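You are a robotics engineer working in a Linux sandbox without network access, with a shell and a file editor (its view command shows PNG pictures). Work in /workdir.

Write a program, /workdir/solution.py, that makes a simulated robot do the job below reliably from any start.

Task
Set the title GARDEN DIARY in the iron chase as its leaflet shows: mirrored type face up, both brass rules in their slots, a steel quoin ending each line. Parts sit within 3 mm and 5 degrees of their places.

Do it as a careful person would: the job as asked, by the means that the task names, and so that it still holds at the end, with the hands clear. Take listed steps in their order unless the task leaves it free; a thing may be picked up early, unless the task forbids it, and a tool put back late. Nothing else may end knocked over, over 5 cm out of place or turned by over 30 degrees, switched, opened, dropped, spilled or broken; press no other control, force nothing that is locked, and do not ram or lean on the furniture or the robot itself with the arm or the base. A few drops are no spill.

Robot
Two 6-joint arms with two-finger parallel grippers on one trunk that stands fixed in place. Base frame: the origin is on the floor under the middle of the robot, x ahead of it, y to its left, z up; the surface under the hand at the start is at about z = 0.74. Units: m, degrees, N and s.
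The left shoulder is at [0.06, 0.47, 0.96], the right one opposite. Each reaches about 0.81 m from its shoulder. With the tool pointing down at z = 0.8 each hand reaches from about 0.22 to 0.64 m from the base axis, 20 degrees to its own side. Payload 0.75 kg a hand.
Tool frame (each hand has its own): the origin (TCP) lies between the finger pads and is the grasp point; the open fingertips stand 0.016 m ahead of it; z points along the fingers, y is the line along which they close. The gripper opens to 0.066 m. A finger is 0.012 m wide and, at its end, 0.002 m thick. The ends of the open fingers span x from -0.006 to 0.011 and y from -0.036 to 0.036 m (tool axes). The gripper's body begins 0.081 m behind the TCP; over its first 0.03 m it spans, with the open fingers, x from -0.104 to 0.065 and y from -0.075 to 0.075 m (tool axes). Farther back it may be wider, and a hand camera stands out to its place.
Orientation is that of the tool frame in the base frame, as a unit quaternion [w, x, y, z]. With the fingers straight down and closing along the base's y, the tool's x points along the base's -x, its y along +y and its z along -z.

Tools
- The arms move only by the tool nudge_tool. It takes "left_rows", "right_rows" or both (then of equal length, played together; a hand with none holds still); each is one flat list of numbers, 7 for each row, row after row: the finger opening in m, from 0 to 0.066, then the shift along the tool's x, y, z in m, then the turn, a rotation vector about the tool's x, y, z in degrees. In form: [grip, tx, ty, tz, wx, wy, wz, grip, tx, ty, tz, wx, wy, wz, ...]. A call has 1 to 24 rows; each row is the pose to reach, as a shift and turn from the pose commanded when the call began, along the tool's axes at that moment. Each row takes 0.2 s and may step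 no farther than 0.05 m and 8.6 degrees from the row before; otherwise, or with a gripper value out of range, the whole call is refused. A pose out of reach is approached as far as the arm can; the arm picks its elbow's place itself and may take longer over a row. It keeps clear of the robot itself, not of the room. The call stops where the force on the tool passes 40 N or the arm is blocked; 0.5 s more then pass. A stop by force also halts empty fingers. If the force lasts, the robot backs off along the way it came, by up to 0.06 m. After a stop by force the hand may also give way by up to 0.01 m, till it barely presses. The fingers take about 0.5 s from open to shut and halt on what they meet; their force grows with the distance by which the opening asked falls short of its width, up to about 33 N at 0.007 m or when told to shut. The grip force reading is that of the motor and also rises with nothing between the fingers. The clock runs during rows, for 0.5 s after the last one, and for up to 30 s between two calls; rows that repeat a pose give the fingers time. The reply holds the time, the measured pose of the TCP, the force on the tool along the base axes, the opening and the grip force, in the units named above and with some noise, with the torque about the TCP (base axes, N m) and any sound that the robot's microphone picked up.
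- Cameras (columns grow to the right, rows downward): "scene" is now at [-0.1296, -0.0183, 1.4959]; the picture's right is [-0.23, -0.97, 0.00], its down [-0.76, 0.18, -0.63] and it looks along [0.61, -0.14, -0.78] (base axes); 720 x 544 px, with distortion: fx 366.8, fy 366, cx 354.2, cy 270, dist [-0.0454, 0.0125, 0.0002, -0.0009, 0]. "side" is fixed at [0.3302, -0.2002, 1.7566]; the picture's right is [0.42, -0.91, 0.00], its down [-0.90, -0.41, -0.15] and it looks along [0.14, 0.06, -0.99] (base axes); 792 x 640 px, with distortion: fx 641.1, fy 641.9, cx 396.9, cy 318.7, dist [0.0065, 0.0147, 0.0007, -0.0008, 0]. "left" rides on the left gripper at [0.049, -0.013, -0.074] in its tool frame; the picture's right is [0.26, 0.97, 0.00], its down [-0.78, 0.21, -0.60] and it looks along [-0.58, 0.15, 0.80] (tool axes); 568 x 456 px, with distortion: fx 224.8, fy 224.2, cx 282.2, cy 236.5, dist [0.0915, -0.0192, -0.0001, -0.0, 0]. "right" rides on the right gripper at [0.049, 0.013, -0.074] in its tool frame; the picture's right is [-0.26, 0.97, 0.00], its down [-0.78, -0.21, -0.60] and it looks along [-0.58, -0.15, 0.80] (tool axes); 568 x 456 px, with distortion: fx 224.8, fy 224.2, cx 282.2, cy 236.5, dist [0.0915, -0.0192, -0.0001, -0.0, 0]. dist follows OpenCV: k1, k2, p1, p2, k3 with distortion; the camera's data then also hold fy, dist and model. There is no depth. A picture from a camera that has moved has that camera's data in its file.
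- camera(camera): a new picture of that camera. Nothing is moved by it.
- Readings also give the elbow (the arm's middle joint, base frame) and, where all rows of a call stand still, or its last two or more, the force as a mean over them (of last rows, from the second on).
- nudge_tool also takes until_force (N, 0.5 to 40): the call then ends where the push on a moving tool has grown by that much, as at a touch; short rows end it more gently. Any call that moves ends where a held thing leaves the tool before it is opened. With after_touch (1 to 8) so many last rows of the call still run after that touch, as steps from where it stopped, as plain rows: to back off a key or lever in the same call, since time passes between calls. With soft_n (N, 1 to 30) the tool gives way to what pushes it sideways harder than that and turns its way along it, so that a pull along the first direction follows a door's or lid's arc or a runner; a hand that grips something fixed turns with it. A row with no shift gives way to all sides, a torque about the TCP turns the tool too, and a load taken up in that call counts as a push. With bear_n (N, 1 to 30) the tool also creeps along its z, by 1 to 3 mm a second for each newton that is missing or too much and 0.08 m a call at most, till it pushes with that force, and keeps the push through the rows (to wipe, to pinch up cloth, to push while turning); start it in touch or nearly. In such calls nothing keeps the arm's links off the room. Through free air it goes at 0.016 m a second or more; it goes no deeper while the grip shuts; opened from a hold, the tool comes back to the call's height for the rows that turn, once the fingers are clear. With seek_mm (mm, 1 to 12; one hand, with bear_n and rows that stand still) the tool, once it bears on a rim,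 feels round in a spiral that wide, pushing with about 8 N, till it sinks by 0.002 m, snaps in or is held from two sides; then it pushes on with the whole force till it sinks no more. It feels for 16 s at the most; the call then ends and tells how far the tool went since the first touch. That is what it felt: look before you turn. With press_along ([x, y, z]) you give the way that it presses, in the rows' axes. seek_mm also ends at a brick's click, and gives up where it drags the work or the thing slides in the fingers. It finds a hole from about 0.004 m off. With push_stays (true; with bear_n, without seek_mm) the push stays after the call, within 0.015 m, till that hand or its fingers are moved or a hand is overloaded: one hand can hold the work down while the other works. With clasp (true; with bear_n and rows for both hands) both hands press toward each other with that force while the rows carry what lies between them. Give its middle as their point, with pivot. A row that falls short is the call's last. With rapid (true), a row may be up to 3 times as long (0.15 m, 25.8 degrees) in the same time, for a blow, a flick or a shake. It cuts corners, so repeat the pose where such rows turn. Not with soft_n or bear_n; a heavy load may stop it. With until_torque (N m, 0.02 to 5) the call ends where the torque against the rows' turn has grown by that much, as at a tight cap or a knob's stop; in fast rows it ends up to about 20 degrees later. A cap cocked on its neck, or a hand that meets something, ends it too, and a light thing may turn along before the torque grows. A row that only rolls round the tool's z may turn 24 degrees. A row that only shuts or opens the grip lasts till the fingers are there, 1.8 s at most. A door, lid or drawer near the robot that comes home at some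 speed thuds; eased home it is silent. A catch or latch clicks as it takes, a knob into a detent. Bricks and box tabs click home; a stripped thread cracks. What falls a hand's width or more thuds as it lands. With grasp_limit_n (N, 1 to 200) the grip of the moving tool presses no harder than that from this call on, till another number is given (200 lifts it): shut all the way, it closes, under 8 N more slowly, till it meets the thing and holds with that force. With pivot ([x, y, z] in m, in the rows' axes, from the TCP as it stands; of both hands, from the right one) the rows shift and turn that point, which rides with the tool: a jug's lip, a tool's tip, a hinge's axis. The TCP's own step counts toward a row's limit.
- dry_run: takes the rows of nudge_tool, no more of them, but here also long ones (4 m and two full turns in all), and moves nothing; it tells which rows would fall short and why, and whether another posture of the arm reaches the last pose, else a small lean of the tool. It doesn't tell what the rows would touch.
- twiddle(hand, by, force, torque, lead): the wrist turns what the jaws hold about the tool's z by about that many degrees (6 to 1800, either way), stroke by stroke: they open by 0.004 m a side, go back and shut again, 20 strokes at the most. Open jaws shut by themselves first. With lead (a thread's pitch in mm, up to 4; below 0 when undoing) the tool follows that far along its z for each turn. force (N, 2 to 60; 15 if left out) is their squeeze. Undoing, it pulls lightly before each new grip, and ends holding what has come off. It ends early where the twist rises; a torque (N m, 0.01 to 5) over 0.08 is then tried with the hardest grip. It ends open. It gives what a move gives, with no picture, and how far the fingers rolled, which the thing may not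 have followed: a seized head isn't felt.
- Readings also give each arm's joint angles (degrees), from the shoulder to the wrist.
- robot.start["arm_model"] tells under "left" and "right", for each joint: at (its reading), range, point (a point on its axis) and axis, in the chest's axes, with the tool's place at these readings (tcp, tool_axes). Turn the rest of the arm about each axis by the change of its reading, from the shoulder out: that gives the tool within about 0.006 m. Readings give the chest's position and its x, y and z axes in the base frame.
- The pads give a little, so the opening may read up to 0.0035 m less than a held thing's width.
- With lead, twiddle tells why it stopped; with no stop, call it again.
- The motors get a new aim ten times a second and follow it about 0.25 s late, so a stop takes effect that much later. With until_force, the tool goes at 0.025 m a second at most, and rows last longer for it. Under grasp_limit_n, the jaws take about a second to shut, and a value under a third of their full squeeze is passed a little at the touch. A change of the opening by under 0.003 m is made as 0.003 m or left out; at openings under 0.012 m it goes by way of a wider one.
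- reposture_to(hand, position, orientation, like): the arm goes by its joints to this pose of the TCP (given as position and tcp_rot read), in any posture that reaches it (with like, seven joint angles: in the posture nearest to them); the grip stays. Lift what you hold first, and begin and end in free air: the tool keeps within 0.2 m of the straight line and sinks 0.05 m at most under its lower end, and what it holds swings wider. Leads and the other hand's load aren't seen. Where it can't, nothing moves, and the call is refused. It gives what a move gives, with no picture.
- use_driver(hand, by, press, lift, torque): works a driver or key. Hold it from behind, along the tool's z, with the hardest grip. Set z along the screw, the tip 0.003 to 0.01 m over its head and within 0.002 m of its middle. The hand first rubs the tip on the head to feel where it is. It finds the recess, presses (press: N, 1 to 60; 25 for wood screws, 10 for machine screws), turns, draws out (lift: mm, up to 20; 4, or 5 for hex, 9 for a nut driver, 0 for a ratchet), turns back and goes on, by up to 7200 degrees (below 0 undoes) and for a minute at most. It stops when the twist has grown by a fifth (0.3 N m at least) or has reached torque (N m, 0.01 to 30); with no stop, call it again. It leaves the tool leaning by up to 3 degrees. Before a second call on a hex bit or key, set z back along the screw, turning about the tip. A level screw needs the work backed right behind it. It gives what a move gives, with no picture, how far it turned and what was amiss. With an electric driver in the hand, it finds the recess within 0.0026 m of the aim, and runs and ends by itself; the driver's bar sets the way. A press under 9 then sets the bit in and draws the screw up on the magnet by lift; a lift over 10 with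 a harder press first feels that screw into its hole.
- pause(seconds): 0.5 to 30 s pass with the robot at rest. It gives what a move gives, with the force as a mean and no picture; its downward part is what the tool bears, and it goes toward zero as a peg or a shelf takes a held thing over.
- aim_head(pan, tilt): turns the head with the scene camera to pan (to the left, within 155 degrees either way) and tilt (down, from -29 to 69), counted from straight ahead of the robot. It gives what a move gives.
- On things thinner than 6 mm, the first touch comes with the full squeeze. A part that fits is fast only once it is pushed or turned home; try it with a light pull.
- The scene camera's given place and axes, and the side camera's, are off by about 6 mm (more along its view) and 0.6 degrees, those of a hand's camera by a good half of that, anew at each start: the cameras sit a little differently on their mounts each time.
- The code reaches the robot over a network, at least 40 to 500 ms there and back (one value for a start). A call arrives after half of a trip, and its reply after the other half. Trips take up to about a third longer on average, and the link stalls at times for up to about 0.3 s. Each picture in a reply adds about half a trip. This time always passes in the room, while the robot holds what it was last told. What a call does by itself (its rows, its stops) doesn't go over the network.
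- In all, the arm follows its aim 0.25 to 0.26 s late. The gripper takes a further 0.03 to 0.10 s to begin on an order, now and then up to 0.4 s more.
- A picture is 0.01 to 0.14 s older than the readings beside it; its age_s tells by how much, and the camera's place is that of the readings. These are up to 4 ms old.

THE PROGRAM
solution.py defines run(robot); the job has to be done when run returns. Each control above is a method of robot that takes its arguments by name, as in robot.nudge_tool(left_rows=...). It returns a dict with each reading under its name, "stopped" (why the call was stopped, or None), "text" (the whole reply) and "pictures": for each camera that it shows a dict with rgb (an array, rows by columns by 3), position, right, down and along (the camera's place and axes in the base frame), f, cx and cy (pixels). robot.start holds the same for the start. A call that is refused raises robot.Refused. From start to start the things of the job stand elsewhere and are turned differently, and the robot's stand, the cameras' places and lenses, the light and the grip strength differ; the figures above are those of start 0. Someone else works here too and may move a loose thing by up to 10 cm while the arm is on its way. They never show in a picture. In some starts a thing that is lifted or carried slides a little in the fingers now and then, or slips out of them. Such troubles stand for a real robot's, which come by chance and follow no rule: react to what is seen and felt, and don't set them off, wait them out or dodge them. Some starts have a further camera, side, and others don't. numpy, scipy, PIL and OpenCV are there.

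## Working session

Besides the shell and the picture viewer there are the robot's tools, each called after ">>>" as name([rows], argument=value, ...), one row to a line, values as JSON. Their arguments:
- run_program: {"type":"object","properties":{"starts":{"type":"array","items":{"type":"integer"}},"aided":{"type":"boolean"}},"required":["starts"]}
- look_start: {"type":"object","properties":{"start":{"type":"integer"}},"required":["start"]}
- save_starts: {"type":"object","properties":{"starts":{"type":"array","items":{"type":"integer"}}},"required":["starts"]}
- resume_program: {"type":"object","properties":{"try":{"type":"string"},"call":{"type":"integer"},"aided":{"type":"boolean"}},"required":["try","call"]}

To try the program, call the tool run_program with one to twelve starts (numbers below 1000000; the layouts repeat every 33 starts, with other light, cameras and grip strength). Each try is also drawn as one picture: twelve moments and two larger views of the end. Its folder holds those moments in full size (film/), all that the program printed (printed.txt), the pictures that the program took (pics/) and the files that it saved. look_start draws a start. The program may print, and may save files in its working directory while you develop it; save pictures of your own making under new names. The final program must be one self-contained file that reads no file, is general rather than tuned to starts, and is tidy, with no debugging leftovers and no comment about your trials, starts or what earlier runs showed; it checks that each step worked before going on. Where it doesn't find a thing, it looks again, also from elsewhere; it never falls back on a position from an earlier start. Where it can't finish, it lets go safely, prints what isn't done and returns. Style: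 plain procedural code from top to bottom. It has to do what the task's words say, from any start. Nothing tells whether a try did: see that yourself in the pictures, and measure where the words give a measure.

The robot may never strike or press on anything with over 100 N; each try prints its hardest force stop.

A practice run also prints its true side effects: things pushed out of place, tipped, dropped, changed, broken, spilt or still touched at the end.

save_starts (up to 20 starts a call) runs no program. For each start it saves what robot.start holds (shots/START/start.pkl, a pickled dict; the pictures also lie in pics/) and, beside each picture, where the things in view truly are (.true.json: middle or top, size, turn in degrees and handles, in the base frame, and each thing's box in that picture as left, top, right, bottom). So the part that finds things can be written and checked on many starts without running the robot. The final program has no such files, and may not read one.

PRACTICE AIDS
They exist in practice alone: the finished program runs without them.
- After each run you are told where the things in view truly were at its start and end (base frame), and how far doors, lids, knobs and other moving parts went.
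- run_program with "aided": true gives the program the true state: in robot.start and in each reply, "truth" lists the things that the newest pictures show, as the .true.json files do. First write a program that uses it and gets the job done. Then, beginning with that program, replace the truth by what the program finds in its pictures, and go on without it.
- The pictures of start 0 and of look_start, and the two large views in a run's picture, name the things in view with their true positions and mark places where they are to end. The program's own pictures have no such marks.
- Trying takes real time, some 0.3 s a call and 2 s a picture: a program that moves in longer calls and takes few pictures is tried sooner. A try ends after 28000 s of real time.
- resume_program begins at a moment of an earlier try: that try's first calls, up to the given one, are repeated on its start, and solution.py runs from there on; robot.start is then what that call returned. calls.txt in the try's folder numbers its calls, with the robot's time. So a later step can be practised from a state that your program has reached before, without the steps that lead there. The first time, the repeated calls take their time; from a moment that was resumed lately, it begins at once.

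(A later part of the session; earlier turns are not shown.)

```bash
cd /workdir && ls && ls src dev tmp | head -150
```

```text
build.sh
dev
pics
runs
shots
solution.py
src
start0
tmp
dev:
__pycache__
ag.py
crop.py
edit.py
embed.py
endp.py
endv.py
fit.py
kin.py
load.py
logs.py
meas.py
mkexp.sh
ov.py
pics.py
plot.py
rep.py
seq.py
slips.py
stress.py
stress2.py
sum.py
tail.py
tr.py
vis.py

src:
00_head.py
10_geometry.py
20_models.py
30_find.py
40_arm.py
50_survey.py
60_handling.py
65_righting.py
70_chase.py
80_setting.py
85_strays.py
90_run.py

tmp:
a.png
a1.png
a2.png
an1.py
an2.py
an3.py
an4.py
an5.py
an6.py
an7.py
an8.py
b.png
c185.py
c185b.py
ca1.pkl
ca1.py
ca2.py
cal.py
ch.pkl
ch1.py
ch2.pkl
ch3.py
d16.png
d21.png
d3.png
d41.png
de1.py
dr.py
drop_body.py
ds.py
e1.png
e1.py
e2.png
e2.py
e3.py
e4.py
e5.py
e6.py
end046.txt
end047.txt
ev1.py
ev1a.txt
ev1b.txt
ev2.py
ev3.py
ev4.py
ev5.py
ev6.py
ev6_0.pkl
ev6_1.pkl
ex.py
exp.py
exp15.py
exp18.py
exp22.py
expgo.py
f1.py
f2.py
fi1.py
fi2.pkl
fi2.py
fi3.py
final_046.py
fing.pkl
fp.py
fp2.py
fp2_0.npy
fp2_1.npy
fq.py
fr1.py
fr2.py
g1.pkl
g2.pkl
gl1.pkl
gl1.py
gl2.pkl
gl2.py
gl3.pkl
gl3.py
glyphs.txt
gs.py
held.pkl
hr1.py
hr2.py
in1.py
in2.py
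kd.pkl
knock_body.py
kp.py
l2.py
lay2.py
layouts.pkl
layouts.py
lg1.py
lg2.py
lg3.py
ll.py
mm.py
mv.py
o1.txt
o2.txt
ph.py
pl1.py
pl2.py
pl3.py
q1.pkl
q1.py
q2.py
```

```bash
cd /workdir && cat src/80_setting.py src/85_strays.py src/90_run.py
```

```text
# ---------------------------------------------------------------- setting a part in the chase

def measure_held(view, kind, hold):
    """The grip as the right hand's picture shows it; a part may have slid in the fingers.

    A rule shows too little of itself from there. It is pressed level in its slot instead."""
    if kind == "rule":
        return hold
    seen = inverse(hold @ ARMS["right"]["mount"])
    near, far = (fit_model(view, seen, part_model(kind), leeway, reaches, ground=FURNITURE[0], spacing=0.001) for leeway, reaches in (
        ((0.001, 0.0003, 0.001, 0.004, 0.015, 0.004), (5, 3, 2)), ((0.005, 0.0003, 0.005, 0.004, 0.15, 0.004), (16, 10, 5, 2))))
    fit = far if far["share"] > near["share"] + 0.08 else near
    return centred(inverse(ARMS["right"]["mount"] @ fit["T"]), hold) if fit["share"] > 0.45 and fit["count"] > 30 else hold


def shoulder_side(seat):
    return np.sign(apply(inverse(seat), ARMS["right"]["points"][0])[1])


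def way_in(index):
    """Poses of a part on its way into its place: tilted, one edge dips in and finds the wall, then the part finds its end.

    A step gives that edge's distance from the end and from the wall, its height over the strips (mm), roll and pitch.
    Where a distance is negative the arm gives way, so each step also works a few millimetres off."""
    kind, place = places(spread=False)[index]
    if kind == "rule":
        steps = ((10, 3.5, 4, 10, 4), (10, 3.5, -4, 10, 4), (10, -5, -5, 10, 4), (10, -4, -9, 4, 4), (-10, -3, -9, 4, 4),
                 (-10, -3, -10, 4, 0), (-10, 0, -14, 0, 0), (11, 0, -14, 0, 0), (-9, 0, -14, 0, 0), (1, 0, -12, 0, 0))
    elif kind == "quoin":
        steps = ((8, 3.5, 4, 7, 0), (-3, 3.5, 4, 7, 0), (-3, 3.5, -5, 7, 0), (-3, -4, -6, 7, 0), (-2, -3, -8, 3, 0),
                 (0, 0, -8, 0, 0), (6, 0, -8, 0, 0), (4, 0, -13, 0, 0))
    else:
        steps = ((8, 3.5, 4, 7, 0), (8, 3.5, -5, 7, 0), (8, -4, -6, 7, 0), (7, -3, -8, 3, 0), (6, 0, -8, 0, 0),
                 (-2.5, 0, -8, 0, 0), (-1.5, 0, -13, 0, 0))
    seat = WORLD["chase"] @ place
    side = shoulder_side(seat)
    corner = np.array(SIZE[kind]) * (0.5, 0.5 * side, 0)
    return [seat @ shift(*corner + (-end / 1000, -side * wall / 1000, STRIP - BED + height / 1000))
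            @ spin("x", -side * roll) @ spin("y", pitch) @ shift(*-corner) for end, wall, height, roll, pitch in steps]


def let_go(kind):
    here = tool_pose("right")
    move("right", here, opening=SIZE[kind][1] + 0.009)
    move("right", shift(z=0.04) @ here, stride=0.01)


def insert(index, hold):
    """Sets the part that the right hand holds and lets go of it. Returns whether it went home."""
    kind, place = places()[index]
    just_found = False
    for _ in range(6):
        above = shift(z=0.018) @ way_in(index)[0] @ shift(x=-0.025 * (kind == "rule")) @ hold
        if not (travel("right", above) and holds("right", kind, hold)):
            return False
        view = look("right")
        hold = measure_held(view, kind, hold)
        held = placed(part_model(kind), inverse(hold))
        just_found = not (measure_chase(view, placed(held, tool_pose("right")), just_found) or just_found)
        if just_found:
            find_chase(held)
        if not workable(WORLD["chase"], -2):
            return False
        first, *rest = (T @ hold for T in way_in(index))
        if just_found or not (settle("right", first, 0.0015) and holds("right", kind, hold)):
            continue
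        move("right", *rest, stride=0.002, dwell=1)
        along, _, height = (inverse(WORLD["chase"] @ place) @ tool_pose("right") @ inverse(hold))[:3, 3]
        if height < 0.002 and abs(along) < (0.013 if kind == "rule" else 0.0055) and holds("right", kind, hold):
            let_go(kind)
            return True
    return False


def measure_seat(view, index):
    """A set part's pose in the chase, from a picture in which the chase is measured, or None if it is not seen there."""
    kind, stood = places()[index][0], WORLD["set"][index]
    leeway = (0.002, 0.0004, 0.004, 0.005, 0.06, 0.003) if kind == "rule" else (0.003, 0.002, 0.002, 0.03, 0.03, 0.05)
    fit = fit_model(view, inverse(view["T"]) @ WORLD["chase"] @ stood, part_model(kind), leeway,
                    (8, 4, 2), placed(chase_model() + set_parts_model(index), inverse(stood)), spacing=0.001)
    return inverse(WORLD["chase"]) @ view["T"] @ fit["T"] if fit["share"] > 0.45 and fit["count"] > 30 else None


def seated(index, T):
    kind, place = places()[index]
    corners = np.array(SIZE[kind]) * [[x, y, 1] for x in (-0.5, 0.5) for y in (-0.5, 0.5)]
    off = apply(T, corners) - apply(place, corners)
    return bool((np.abs(off[:, :2]) < (0.005, 0.0025)).all() and off[:, 2].max() < 0.004 and np.ptp(off[:, 2]) < 0.006)


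def check_seat(index):
    """Looks at a set part, from other sides if need be, and notes where it stands. Returns whether it is seated.

    A rule is looked at aslant, so that its height shows."""
    kind, place = places()[index]
    side = shoulder_side(WORLD["chase"] @ place)
    slants = [spin("x", roll * side) @ shift(-back, 0, 0.08) for roll, back in ((-22, 0.03), (22, 0.03), (-12, 0.01), (12, 0.01))]
    stations = (WORLD["chase"] @ place @ T @ grip(kind) for T in [shift(z=0.04)] * (kind != "rule") + slants)
    for T in itertools.islice((T for T in stations if reachable("right", T, -1)), 3):
        if off_by("right", T) > 0.01:
            travel("right", T, OPEN)
        view = look("right")
        seen = measure_seat(view, index) if measure_chase(view, expected=True) else None
        if seen is not None:
            along = min(seen[0, 3], places(spread=False)[index][1][0, 3])
            WORLD["set"][index] = shift(along, *place[1:3, 3]) if seated(index, seen) else seen
            if seated(index, seen):
                return True
    return False


def grip_again(index):
    """Shuts the right hand on a part that stands in the chase. Returns the grip, or None if the hand stays empty.

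    A rule's height shows badly in a picture, so it is gripped as low as if it were seated."""
    kind, place = places()[index]
    stood = place if kind == "rule" else WORLD["set"][index]
    from_chase = shift(*stood[:2, 3], max(stood[2, 3], BED)) @ grip(kind)
    for _ in range(3):
        if not travel("right", shift(z=HOVER) @ WORLD["chase"] @ from_chase, SIZE[kind][1] + 0.011):
            continue
        if not measure_chase(look("right"), expected=True):
            find_chase()
        elif settle("right", WORLD["chase"] @ from_chase, 0.002):
            hold = centred(inverse(WORLD["chase"] @ stood) @ tool_pose("right"), grip(kind))
            if shut_on("right", kind, hold):
                return hold
            let_go(kind)
    return None
# ---------------------------------------------------------------- a part that has slipped out over the chase and lies askew on it

def strangeness(view, xs, ys, z):
    """How unlike the chase and its set parts a picture looks on a level plane of the chase; nan where it can't tell."""
    view = dict(view, T=inverse(WORLD["chase"]) @ view["T"])
    colours, shown = overhead(view, xs, ys, z)
    eye = view["T"][:3, 3]
    directions = grid(xs, ys, z).reshape(-1, 3) - eye
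    rough = cast(eye, directions, chase_model() + set_parts_model(), TABLE_COLOUR)[0].reshape(colours.shape)
    light, usual = np.log(colours + 20), np.zeros(colours.shape, np.float32)
    for colour in np.unique(rough[shown], axis=0):
        alike = (rough == colour).all(-1)
        usual[alike] = np.median(light[alike & shown], axis=0)
    miss = light - cv2.GaussianBlur(usual, (0, 0), 0.8)
    miss = np.hypot(miss.mean(2), 5 * miss.std(2))
    miss[(rough[..., None, :] == BRASS).all(-1).any(-1)] = 0   # brass glares
    return np.where(shown, miss, np.nan)


def stray_on_chase(kind):
    """Looks at the chase from several sides. Returns points of its frame that cover a part lying on it, or None."""
    find_chase()
    xs, ys = (np.arange(-half - 0.08, half + 0.08, 0.001) for half in OUTER)
    middle, maps = WORLD["chase"][:3, 3], [np.zeros((len(ys), len(xs)))]
    for x, y, yaw in ((0.04, 0.04, 0), (0.04, -0.04, 60), (0, 0, 120), (-0.04, 0.04, -60), (-0.04, -0.04, -120), (0, 0, 0)):
        T = viewpoint("right", middle + [x, y, 0.02], from_shoulder("right", middle)[1] + yaw, 0, 0.24)
        if T is not None and travel("right", T, OPEN):
            view = look("right")
            if measure_chase(view, expected=True):
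                maps.append(strangeness(view, xs, ys, 0.027))
    strange, points = median_filter(np.nanmedian(maps, axis=0), 9), grid(xs, ys, 0)
    on_chase, on_table = within(np.eye(4), OUTER, points, -0.005), apply(WORLD["chase"], points)
    for T, half in footprints() + [(tray, np.array(TRAY) / 2) for tray in WORLD["trays"].values()]:
        strange[within(T, half, on_table, 0.025) & ~on_chase] = 0
    for T in (other["T"] for other in WORLD["missed"] if other["kind"] == "stray"):
        on_chase &= ~within(T, (0.012, 0.012), on_table)
    smooth = cv2.GaussianBlur(strange * on_chase, (0, 0), 4)
    peak = np.unravel_index(smooth.argmax(), smooth.shape)
    close_by = np.linalg.norm(points - points[peak], axis=2) < (0.15 if kind == "rule" else 0.028)
    patches = binary_closing(close_by & (strange > min(0.7 * smooth[peak], 0.55)), np.ones((15, 15)))
    patches = label(binary_opening(patches, np.ones((5, 5))))[0]
    return points[patches == patches[peak]] if smooth[peak] > 0.3 and patches[peak] else None


def highest_under(points):
    """The greatest height of the chase and its set parts at these points of its frame."""
    above = np.array([0, 0, 10.0])
    return above[2] * max(0, 1 - cast(above, points.reshape(-1, 3) - above, chase_model() + set_parts_model(), TABLE_COLOUR)[1].min())


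def stray_grasps(kind, points):
    """Grasps of a thing on the chase, as (pose of the tool, grip, opening); the deep ones across its narrow side first."""
    x, y = np.linalg.eigh(np.cov(points[:, :2].T))[1][:, -1]
    choices = []
    for yaw in np.degrees(np.arctan2(y, x)) + np.arange(0, 360, 15):
        low, high = np.percentile(points @ about("z", yaw), (2, 98), axis=0)
        thing, (length, half, _) = spin("z", yaw) @ shift(*(low + high) / 2), (high - low) / 2
        alongs = np.linspace(-1, 1, 13) * (length - 0.005) if kind == "rule" else [0]
        for along, room in itertools.product(alongs, (0.008, 0.018)) if half < OPEN / 2 - 0.004 else ():
            hold, opening = shift(along) @ grip(kind), min(2 * (max(half, 0.015 * (kind != "rule")) + room), OPEN)
            paths = np.outer((1, -1), np.linspace(0.7 * half, opening / 2 + 0.009, 10)).ravel()
            depth = max(highest_under(apply(thing, grid(along + np.array([-0.009, 0, 0.009]), paths, 0))), 0.009) + 0.003
            choices.append((max(depth, STRIP) + 1.2 * half + 0.25 * abs(along) - 0.3 * room,
                            WORLD["chase"] @ shift(z=depth - GRIP_HEIGHT) @ thing @ hold, hold, opening))
    return (choice[1:] for choice in sorted(choices, key=lambda choice: choice[0]) if reachable("right", choice[1]))


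def clear_chase(kind):
    """Tries to lift a part of this kind that lies askew on the chase onto the table. Returns whether one was seen there."""
    points, ceiling, blocked = stray_on_chase(kind), np.inf, []
    if points is None:
        return False
    for T, hold, opening in stray_grasps(kind, points):
        if T[2, 3] > ceiling or any(apart(T, other) < 0.02 and abs(wrap(yaw_of(inverse(other) @ T), 180)) < 40 for other in blocked):
            continue
        lowered = travel("right", shift(z=0.045) @ T, opening) and move("right", shift(z=0.02) @ T, stride=0.01)
        if not (lowered and settle("right", T, 0.003)):
            blocked.append(T)
            continue
        shut_on("right", kind, hold)
        if laden("right"):
            put_down("right", kind, hold)
            return True
        move("right", shift(z=0.045) @ T, stride=0.01)
        ceiling = T[2, 3] - 0.004   # the fingers have met over it
    WORLD["missed"].append(dict(kind="stray", T=WORLD["chase"] @ shift(*points.mean(0))))
    return True


def look_for_missing(kind, hand):
    """If fewer parts of a kind are known than are still to be set, looks for them round a hand and then on the chase."""
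    near = tool_pose(hand)[:3, 3]
    for _ in range(4):
        search(kind, unset(kind), near, 0.25)
        if len(known(kind)) >= unset(kind) or not within(WORLD["chase"], OUTER, near, 0.12) or not clear_chase(kind):
            return
        near = tool_pose("right")[:3, 3]
# ---------------------------------------------------------------- the job

def unset(kind):
    """How many parts of a kind are still to be set."""
    return sum(other == kind and index not in WORLD["set"] for index, (other, _) in enumerate(places()))


def next_grasp(kind):
    """A grasp of a part of this kind or, where none has room round it, of a part that stands in the way."""
    parts = known(kind)
    grasp = easiest_grasp(parts)
    if grasp is not None or not parts:
        return grasp
    near = [other for other in WORLD["loose"] if other["kind"] != kind and apart(other["T"], parts[0]["T"]) < 0.15]
    for other in sorted(near, key=lambda other: apart(other["T"], parts[0]["T"])):
        grasp = easiest_grasp(parts, [other]) and easiest_grasp([other])
        if grasp is not None:
            return grasp
    return None


def fetch(kind):
    """Brings a part of this kind into the right hand, in the plain grip. Returns that grip."""
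    for attempt in range(30):
        search(kind, 1, WORLD["chase"][:3, 3])
        grasp = next_grasp(kind)
        if grasp is None and (attempt > 3 or not known(kind)):
            raise Trouble(f"no {kind} was found within reach")
        if grasp is None:
            doubtful = known(kind)[0]
            forget(doubtful)
            search(kind, unset(kind), doubtful["T"][:3, 3], 0.25)
            continue
        hand, taken = grasp["hand"], grasp["part"]["kind"]
        hold = pick(grasp)
        if hold is not None and taken == "fallen rule":
            (hand, hold), taken = hand_over(hand, hold), "rule"
        elif hold is not None and grasp["plain"] and family(taken) == kind:
            if taken == kind and (kind != "quoin" or ridged(hold)):
                return hold
            roll_over(taken, hold)
            hold = None
        if hold is not None:
            put_down(hand, taken, hold)
        look_for_missing(family(taken), hand)
    raise Trouble(f"no {kind} could be taken")


def take_out(index):
    """Takes a badly set part out of the chase. Returns the grip on it, or None if it has to be fetched anew.

    A rule is put down on the table, because the camera can't measure it between the fingers."""
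    kind, hold = places()[index][0], grip_again(index)
    del WORLD["set"][index]
    if hold is not None and kind != "rule":
        return hold
    if hold is not None:
        put_down("right", kind, hold)
    look_for_missing(kind, "right")
    return None


def set_part(index, hold=None):
    """Sets one part, which may be in the hand already, and checks it; if it is not seated it is taken out and set anew."""
    kind = places()[index][0]
    for attempt in range(5):
        hold = fetch(kind) if hold is None else hold
        if insert(index, hold):
            WORLD["set"][index] = places(spread=kind == "quoin")[index][1]
            if check_seat(index) or attempt >= 3:
                return
            hold = take_out(index)
        elif laden("right"):
            put_down("right", kind, hold)
            hold = None
            find_chase()
            draw_chase_near()
        else:
            hold = None
            look_for_missing(kind, "right")
    raise Trouble(f"the {kind} did not go in")


def mend(index):
    """Slides and presses a set type to its place; what can't be mended so is taken out and set anew."""
    kind, place = places()[index]
    hold = grip_again(index) if kind in GLYPHS else None
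    if hold is not None:
        move("right", WORLD["chase"] @ place @ shift(-0.0015, 0, -0.001) @ hold, stride=0.001, dwell=1)
        let_go(kind)
        WORLD["set"][index] = place
    elif not check_seat(index):
        set_part(index, take_out(index))


def go_over_work():
    """Looks at all set parts once more and mends those that are off. Returns those that are still not seen seated.

    Setting has pushed the lines up to their starts, so their last types may have to be slid back."""
    off = [index for index, (kind, place) in enumerate(places())
           if not check_seat(index) or (kind in GLYPHS and WORLD["set"][index][0, 3] - place[0, 3] > 0.002)]
    for index in reversed(off):
        mend(index)
    return [index for index in off if not check_seat(index)]


def prepare():
    """Finds the things, calibrates the arms and brings the chase into reach."""
    for hand in HANDS:
        park(hand)
    look_over_table()
    surveys = {hand: survey(hand) for hand in ("left", "right")}
    match_arms(surveys["left"])
    find_chase()
    for hand, views in surveys.items():
        views = [aligned(view) for view in views]
        measure_tray(hand, views)
        for view in views:
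            note_parts_in(view)
    draw_chase_near()


def clear_hands():
    """Puts down what a hand still holds, on a free spot or else right under it, and takes both hands away."""
    for hand, arm in ARMS.items():
        if laden(hand) and arm["load"]:
            kind, hold = arm["load"]
            try:
                put_down(hand, kind, hold)
            except Trouble:
                move(hand, upright(tool_pose(hand) @ inverse(hold)) @ hold, stride=0.008)
        if arm["opening"] == 0:
            move(hand, opening=arm["gap"] + 0.01)
    for hand in HANDS:
        park(hand)


def run(robot):
    WORLD.update(robot=robot, working=None, trays={}, loose=[], missed=[], set={})
    for hand in HANDS:
        set_up_arm(robot.start, hand)
    try:
        prepare()
        for index in range(len(places())):
            set_part(index)
        undone = go_over_work()
    except (Trouble, robot.Refused) as trouble:
        print(f"Stopped before the last check: {trouble}")
        undone = [index for index in range(len(places())) if index not in WORLD["set"]]
    clear_hands()
    if undone:
        print("Not set, or not seen seated:", ", ".join(f"{places()[index][0]} (part {index + 1})" for index in undone))
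    else:
        print("All parts are set.")
```

```bash
cd /workdir && cat dev/mkexp.sh dev/tail.py tmp/replay_body.py tmp/ri.py build.sh; cat tmp/stray_body.py; ls runs | tail -20
```

```text
#!/bin/bash
# mkexp.sh RUN CALL BODY [extra line] : dev build that resumes with the logged state
cd /workdir; (python dev/embed.py $1 $2; echo "_N0=$2"; echo "$4"; cat $3) > tmp/exp.py; ./build.sh dev tmp/exp.py


# ---- dev logging (not part of the final program)
import pickle as _pk, time as _tm, traceback as _tb, builtins as _bi, copy as _cp
np.set_printoptions(precision=2, suppress=True, linewidth=200)
LOG = []
def _state():
    return dict(arms=_cp.deepcopy(ARMS), world=_cp.deepcopy({k: v for k, v in WORLD.items() if k != 'robot'}))
class _Rec:
    def __init__(s, r): s.r = r; s.start = r.start; s.Refused = r.Refused; s.n = globals().get('_N0', 0)
    def __getattr__(s, k):
        def f(**kw):
            t = _tm.time(); rep = getattr(s.r, k)(**kw); s.n += 1
            LOG.append(dict(k='call', n=s.n, name=k, kw=kw, dt=_tm.time() - t, text=rep.get('text', '')[-1500:], r={a: b for a, b in rep.items() if a not in ('pictures', 'text')}))
            if rep.get('stopped'): print('STOPPED', s.n, rep['stopped'][:110])
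            return rep
        return f
_look, _move = look, move
def look(camera):
    v = _look(camera)
    LOG.append(dict(k='view', n=WORLD['robot'].n, v={a: b for a, b in v.items() if a not in ('image', 'open', 'rgb')}, png=cv2.imencode('.png', v['rgb'])[1], **_state()))
    return v
def move(hand, *t, **kw):
    q0 = ARMS[hand]['q'].copy(); ok = _move(hand, *t, **kw); a = ARMS[hand]
    LOG.append(dict(k='move', n=WORLD['robot'].n, h=hand, q0=q0, q=a['q'].copy(), qa=backward(a, a['aim'], a['q']), goal=posture(hand, t[-1]) if t else q0, T=tool_pose(hand), targets=t, kw=kw, gap=a['gap'], ok=ok))
    return ok
def _slim(x):
    if isinstance(x, dict): return 'view' if 'rgb' in x else {k: _slim(v) for k, v in x.items()}
    if isinstance(x, (list, tuple)): return [_slim(v) for v in x]
    return x
def _spy(name, state=False):
    fn = globals()[name]
    def f(*a, **kw):
        LOG.append(dict(k='in', name=name, n=WORLD['robot'].n, a=_slim(a), **(_state() if state else {})))
        r = fn(*a, **kw)
        LOG.append(dict(k='out', name=name, n=WORLD['robot'].n, a=_slim(a), r=_slim(r), chase=WORLD.get('chase'), cpu=_tm.process_time()))
        return r
    globals()[name] = f
for _n in 'clear_chase stray_on_chase pick put_down insert fetch survey draw_chase_near search set_part go_over_work mend hand_over roll_over'.split():
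    if _n in globals(): _spy(_n, True)
for _n in 'measure_held measure_chase settle calibrate find_chase check_seat measure_seat grip_again ribbed_side ridged'.split():
    if _n in globals(): _spy(_n)
_fit = fit_model
def fit_model(view, guess, model, *a, **kw):
    r = _fit(view, guess, model, *a, **kw)
    LOG.append(dict(k='fit', n=WORLD['robot'].n, what='chase' if len(model) > 5 else model[-1]['relief'] or '%.0fx%.0f' % tuple(model[0]['half'][:2] * 2000), guess=guess, T=r['T'], share=r['share'], count=r['count']))
    return r
def _wrap(fn):
    def run(robot):
        t0 = _tm.time(); c0 = _tm.process_time(); rec = _Rec(robot)
        try: fn(rec)
        except Exception: print(_tb.format_exc()[-900:])
        finally:
            print('calls', rec.n, 'pics', sum(e['k'] == 'view' for e in LOG), 'real', round(_tm.time() - t0), 'cpu', round(_tm.process_time() - c0))
            _pk.dump(dict(log=LOG, end=_state()), open('log.pkl', 'wb'))
    return run
def run(robot):
    ARMS.update(_ST['arms']); WORLD.update(_ST['world']); WORLD.update(robot=robot); WORLD.setdefault('missed', [])
    try:
        look_for_missing(*_LOST)
        for index in range(len(places())):
            if index not in WORLD['set']: set_part(index)
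        print('undone', go_over_work())
    except Trouble as t: print('TROUBLE', t)
    clear_hands()
# each rule insertion stroke: where the hand thinks the rule is at the end, and what the check saw
import sys;sys.path.insert(0,'/workdir/dev');from load import *;load(globals(),'99');from logs import *
for r in sorted(x for a in sys.argv[1:] for x in glob.glob('/workdir/runs/%s*'%a)):
    r=os.path.basename(r);L=getlog(r)['log'];idx=None;out=[];C=None;last=None
    for e in L:
        if e['k']=='in' and e['name']=='insert': idx,hold=e['a'][0],e['a'][1]
        if e['k']=='out' and e.get('chase') is not None: C=e['chase']
        if e['k']=='move' and idx in (13,14) and len(e['targets'])==9:
            T=inverse(C@places()[idx][1])@e['T']@inverse(hold);t=twist(T)
            out.append('[%d@%d u%.1f z%.1f p%.1f r%.0f]'%(idx,e['n'],t[0]*1e3,t[2]*1e3,np.degrees(t[4]),from_shoulder.__call__ and np.hypot(*(e['T'][:2,3]-[0.06,-0.47]))*100));last=idx
        if e['k']=='out' and e['name']=='insert': idx=None
        if e['k']=='out' and e['name']=='measure_seat' and e['a'][1]==last:
            if e['r'] is None: out.append('None')
            else:
                t=twist(inverse(places()[last][1])@e['r']);out.append('seen u%.1f z%.1f p%.1f;'%(t[0]*1e3,t[2]*1e3,np.degrees(t[4])))
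        if e['k']=='out' and e['name']=='check_seat': last=None
    print(r[:3],r[9:],'yaw%4.0f'%yaw_of(C),' '.join(out))
#!/bin/bash
# build.sh            -> final program ; build.sh dev [experiment.py] -> with logging
cd /workdir
python - "$@" <<'P'
import glob,sys
s='\n\n'.join(open(f).read() for f in sorted(glob.glob('src/*.py')))
if len(sys.argv)>1:
    s+=open('dev/tail.py').read()
    if len(sys.argv)>2: s+='\n'+open(sys.argv[2]).read()
    s+='\nrun = _wrap(run)\n'
open('solution.py','w').write(s);compile(s,'s','exec')
P
# ---- dev: lets go of parts over the chase, to exercise clear_chase
import random as _rd
_S2 = dict(rng=_rd.Random(globals().get('_SEED', 0)), n={})
_insert0 = insert
def insert(index, hold):
    kind = places()[index][0]; rng = _S2['rng']
    most = globals().get('_DROPS', {3: 1, 8: 1, 12: 1, 13: 2, 14: 2, 15: 3, 16: 3}).get(index, 0)
    if _S2['n'].setdefault(index, 0) < most:
        _S2['n'][index] += 1
        for _ in range(20):
            u, v, yaw = rng.uniform(-0.075, 0.075), rng.uniform(-0.065, 0.065), rng.uniform(-50, 50)
            T = lifted(WORLD['chase'] @ flat(u, v, BED, yaw) @ hold)
            if reachable('right', T): break
        if travel('right', T) and holds('right', kind, hold):
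            print('DROP', WORLD['robot'].n, index, kind, round(u * 1000), round(v * 1000), round(yaw))
            move('right', opening=ARMS['right']['gap'] + 0.01); move('right', opening=0)
        return False
    return _insert0(index, hold)
_set0 = set_part
def set_part(index, hold=None):
    for _ in range(2):
        try: return _set0(index, hold)
        except Trouble as t:
            if 'did not go in' not in str(t): raise
            hold = None
def run(robot):
    ARMS.update(_ST['arms']); WORLD.update(_ST['world']); WORLD.update(robot=robot); WORLD.setdefault('missed', [])
    try:
        for index in range(len(places())):
            if index not in WORLD['set']: set_part(index)
        print('undone', go_over_work())
    except Trouble as t: print('TROUBLE', t)
    clear_hands()
046_start418
046_start419
046_start420
046_start421
046_start422
046_start423
047_start424
047_start425
047_start426
047_start427
047_start428
047_start429
047_start430
047_start431
047_start432
047_start433
047_start434
047_start435
048_start414
048_start432
```

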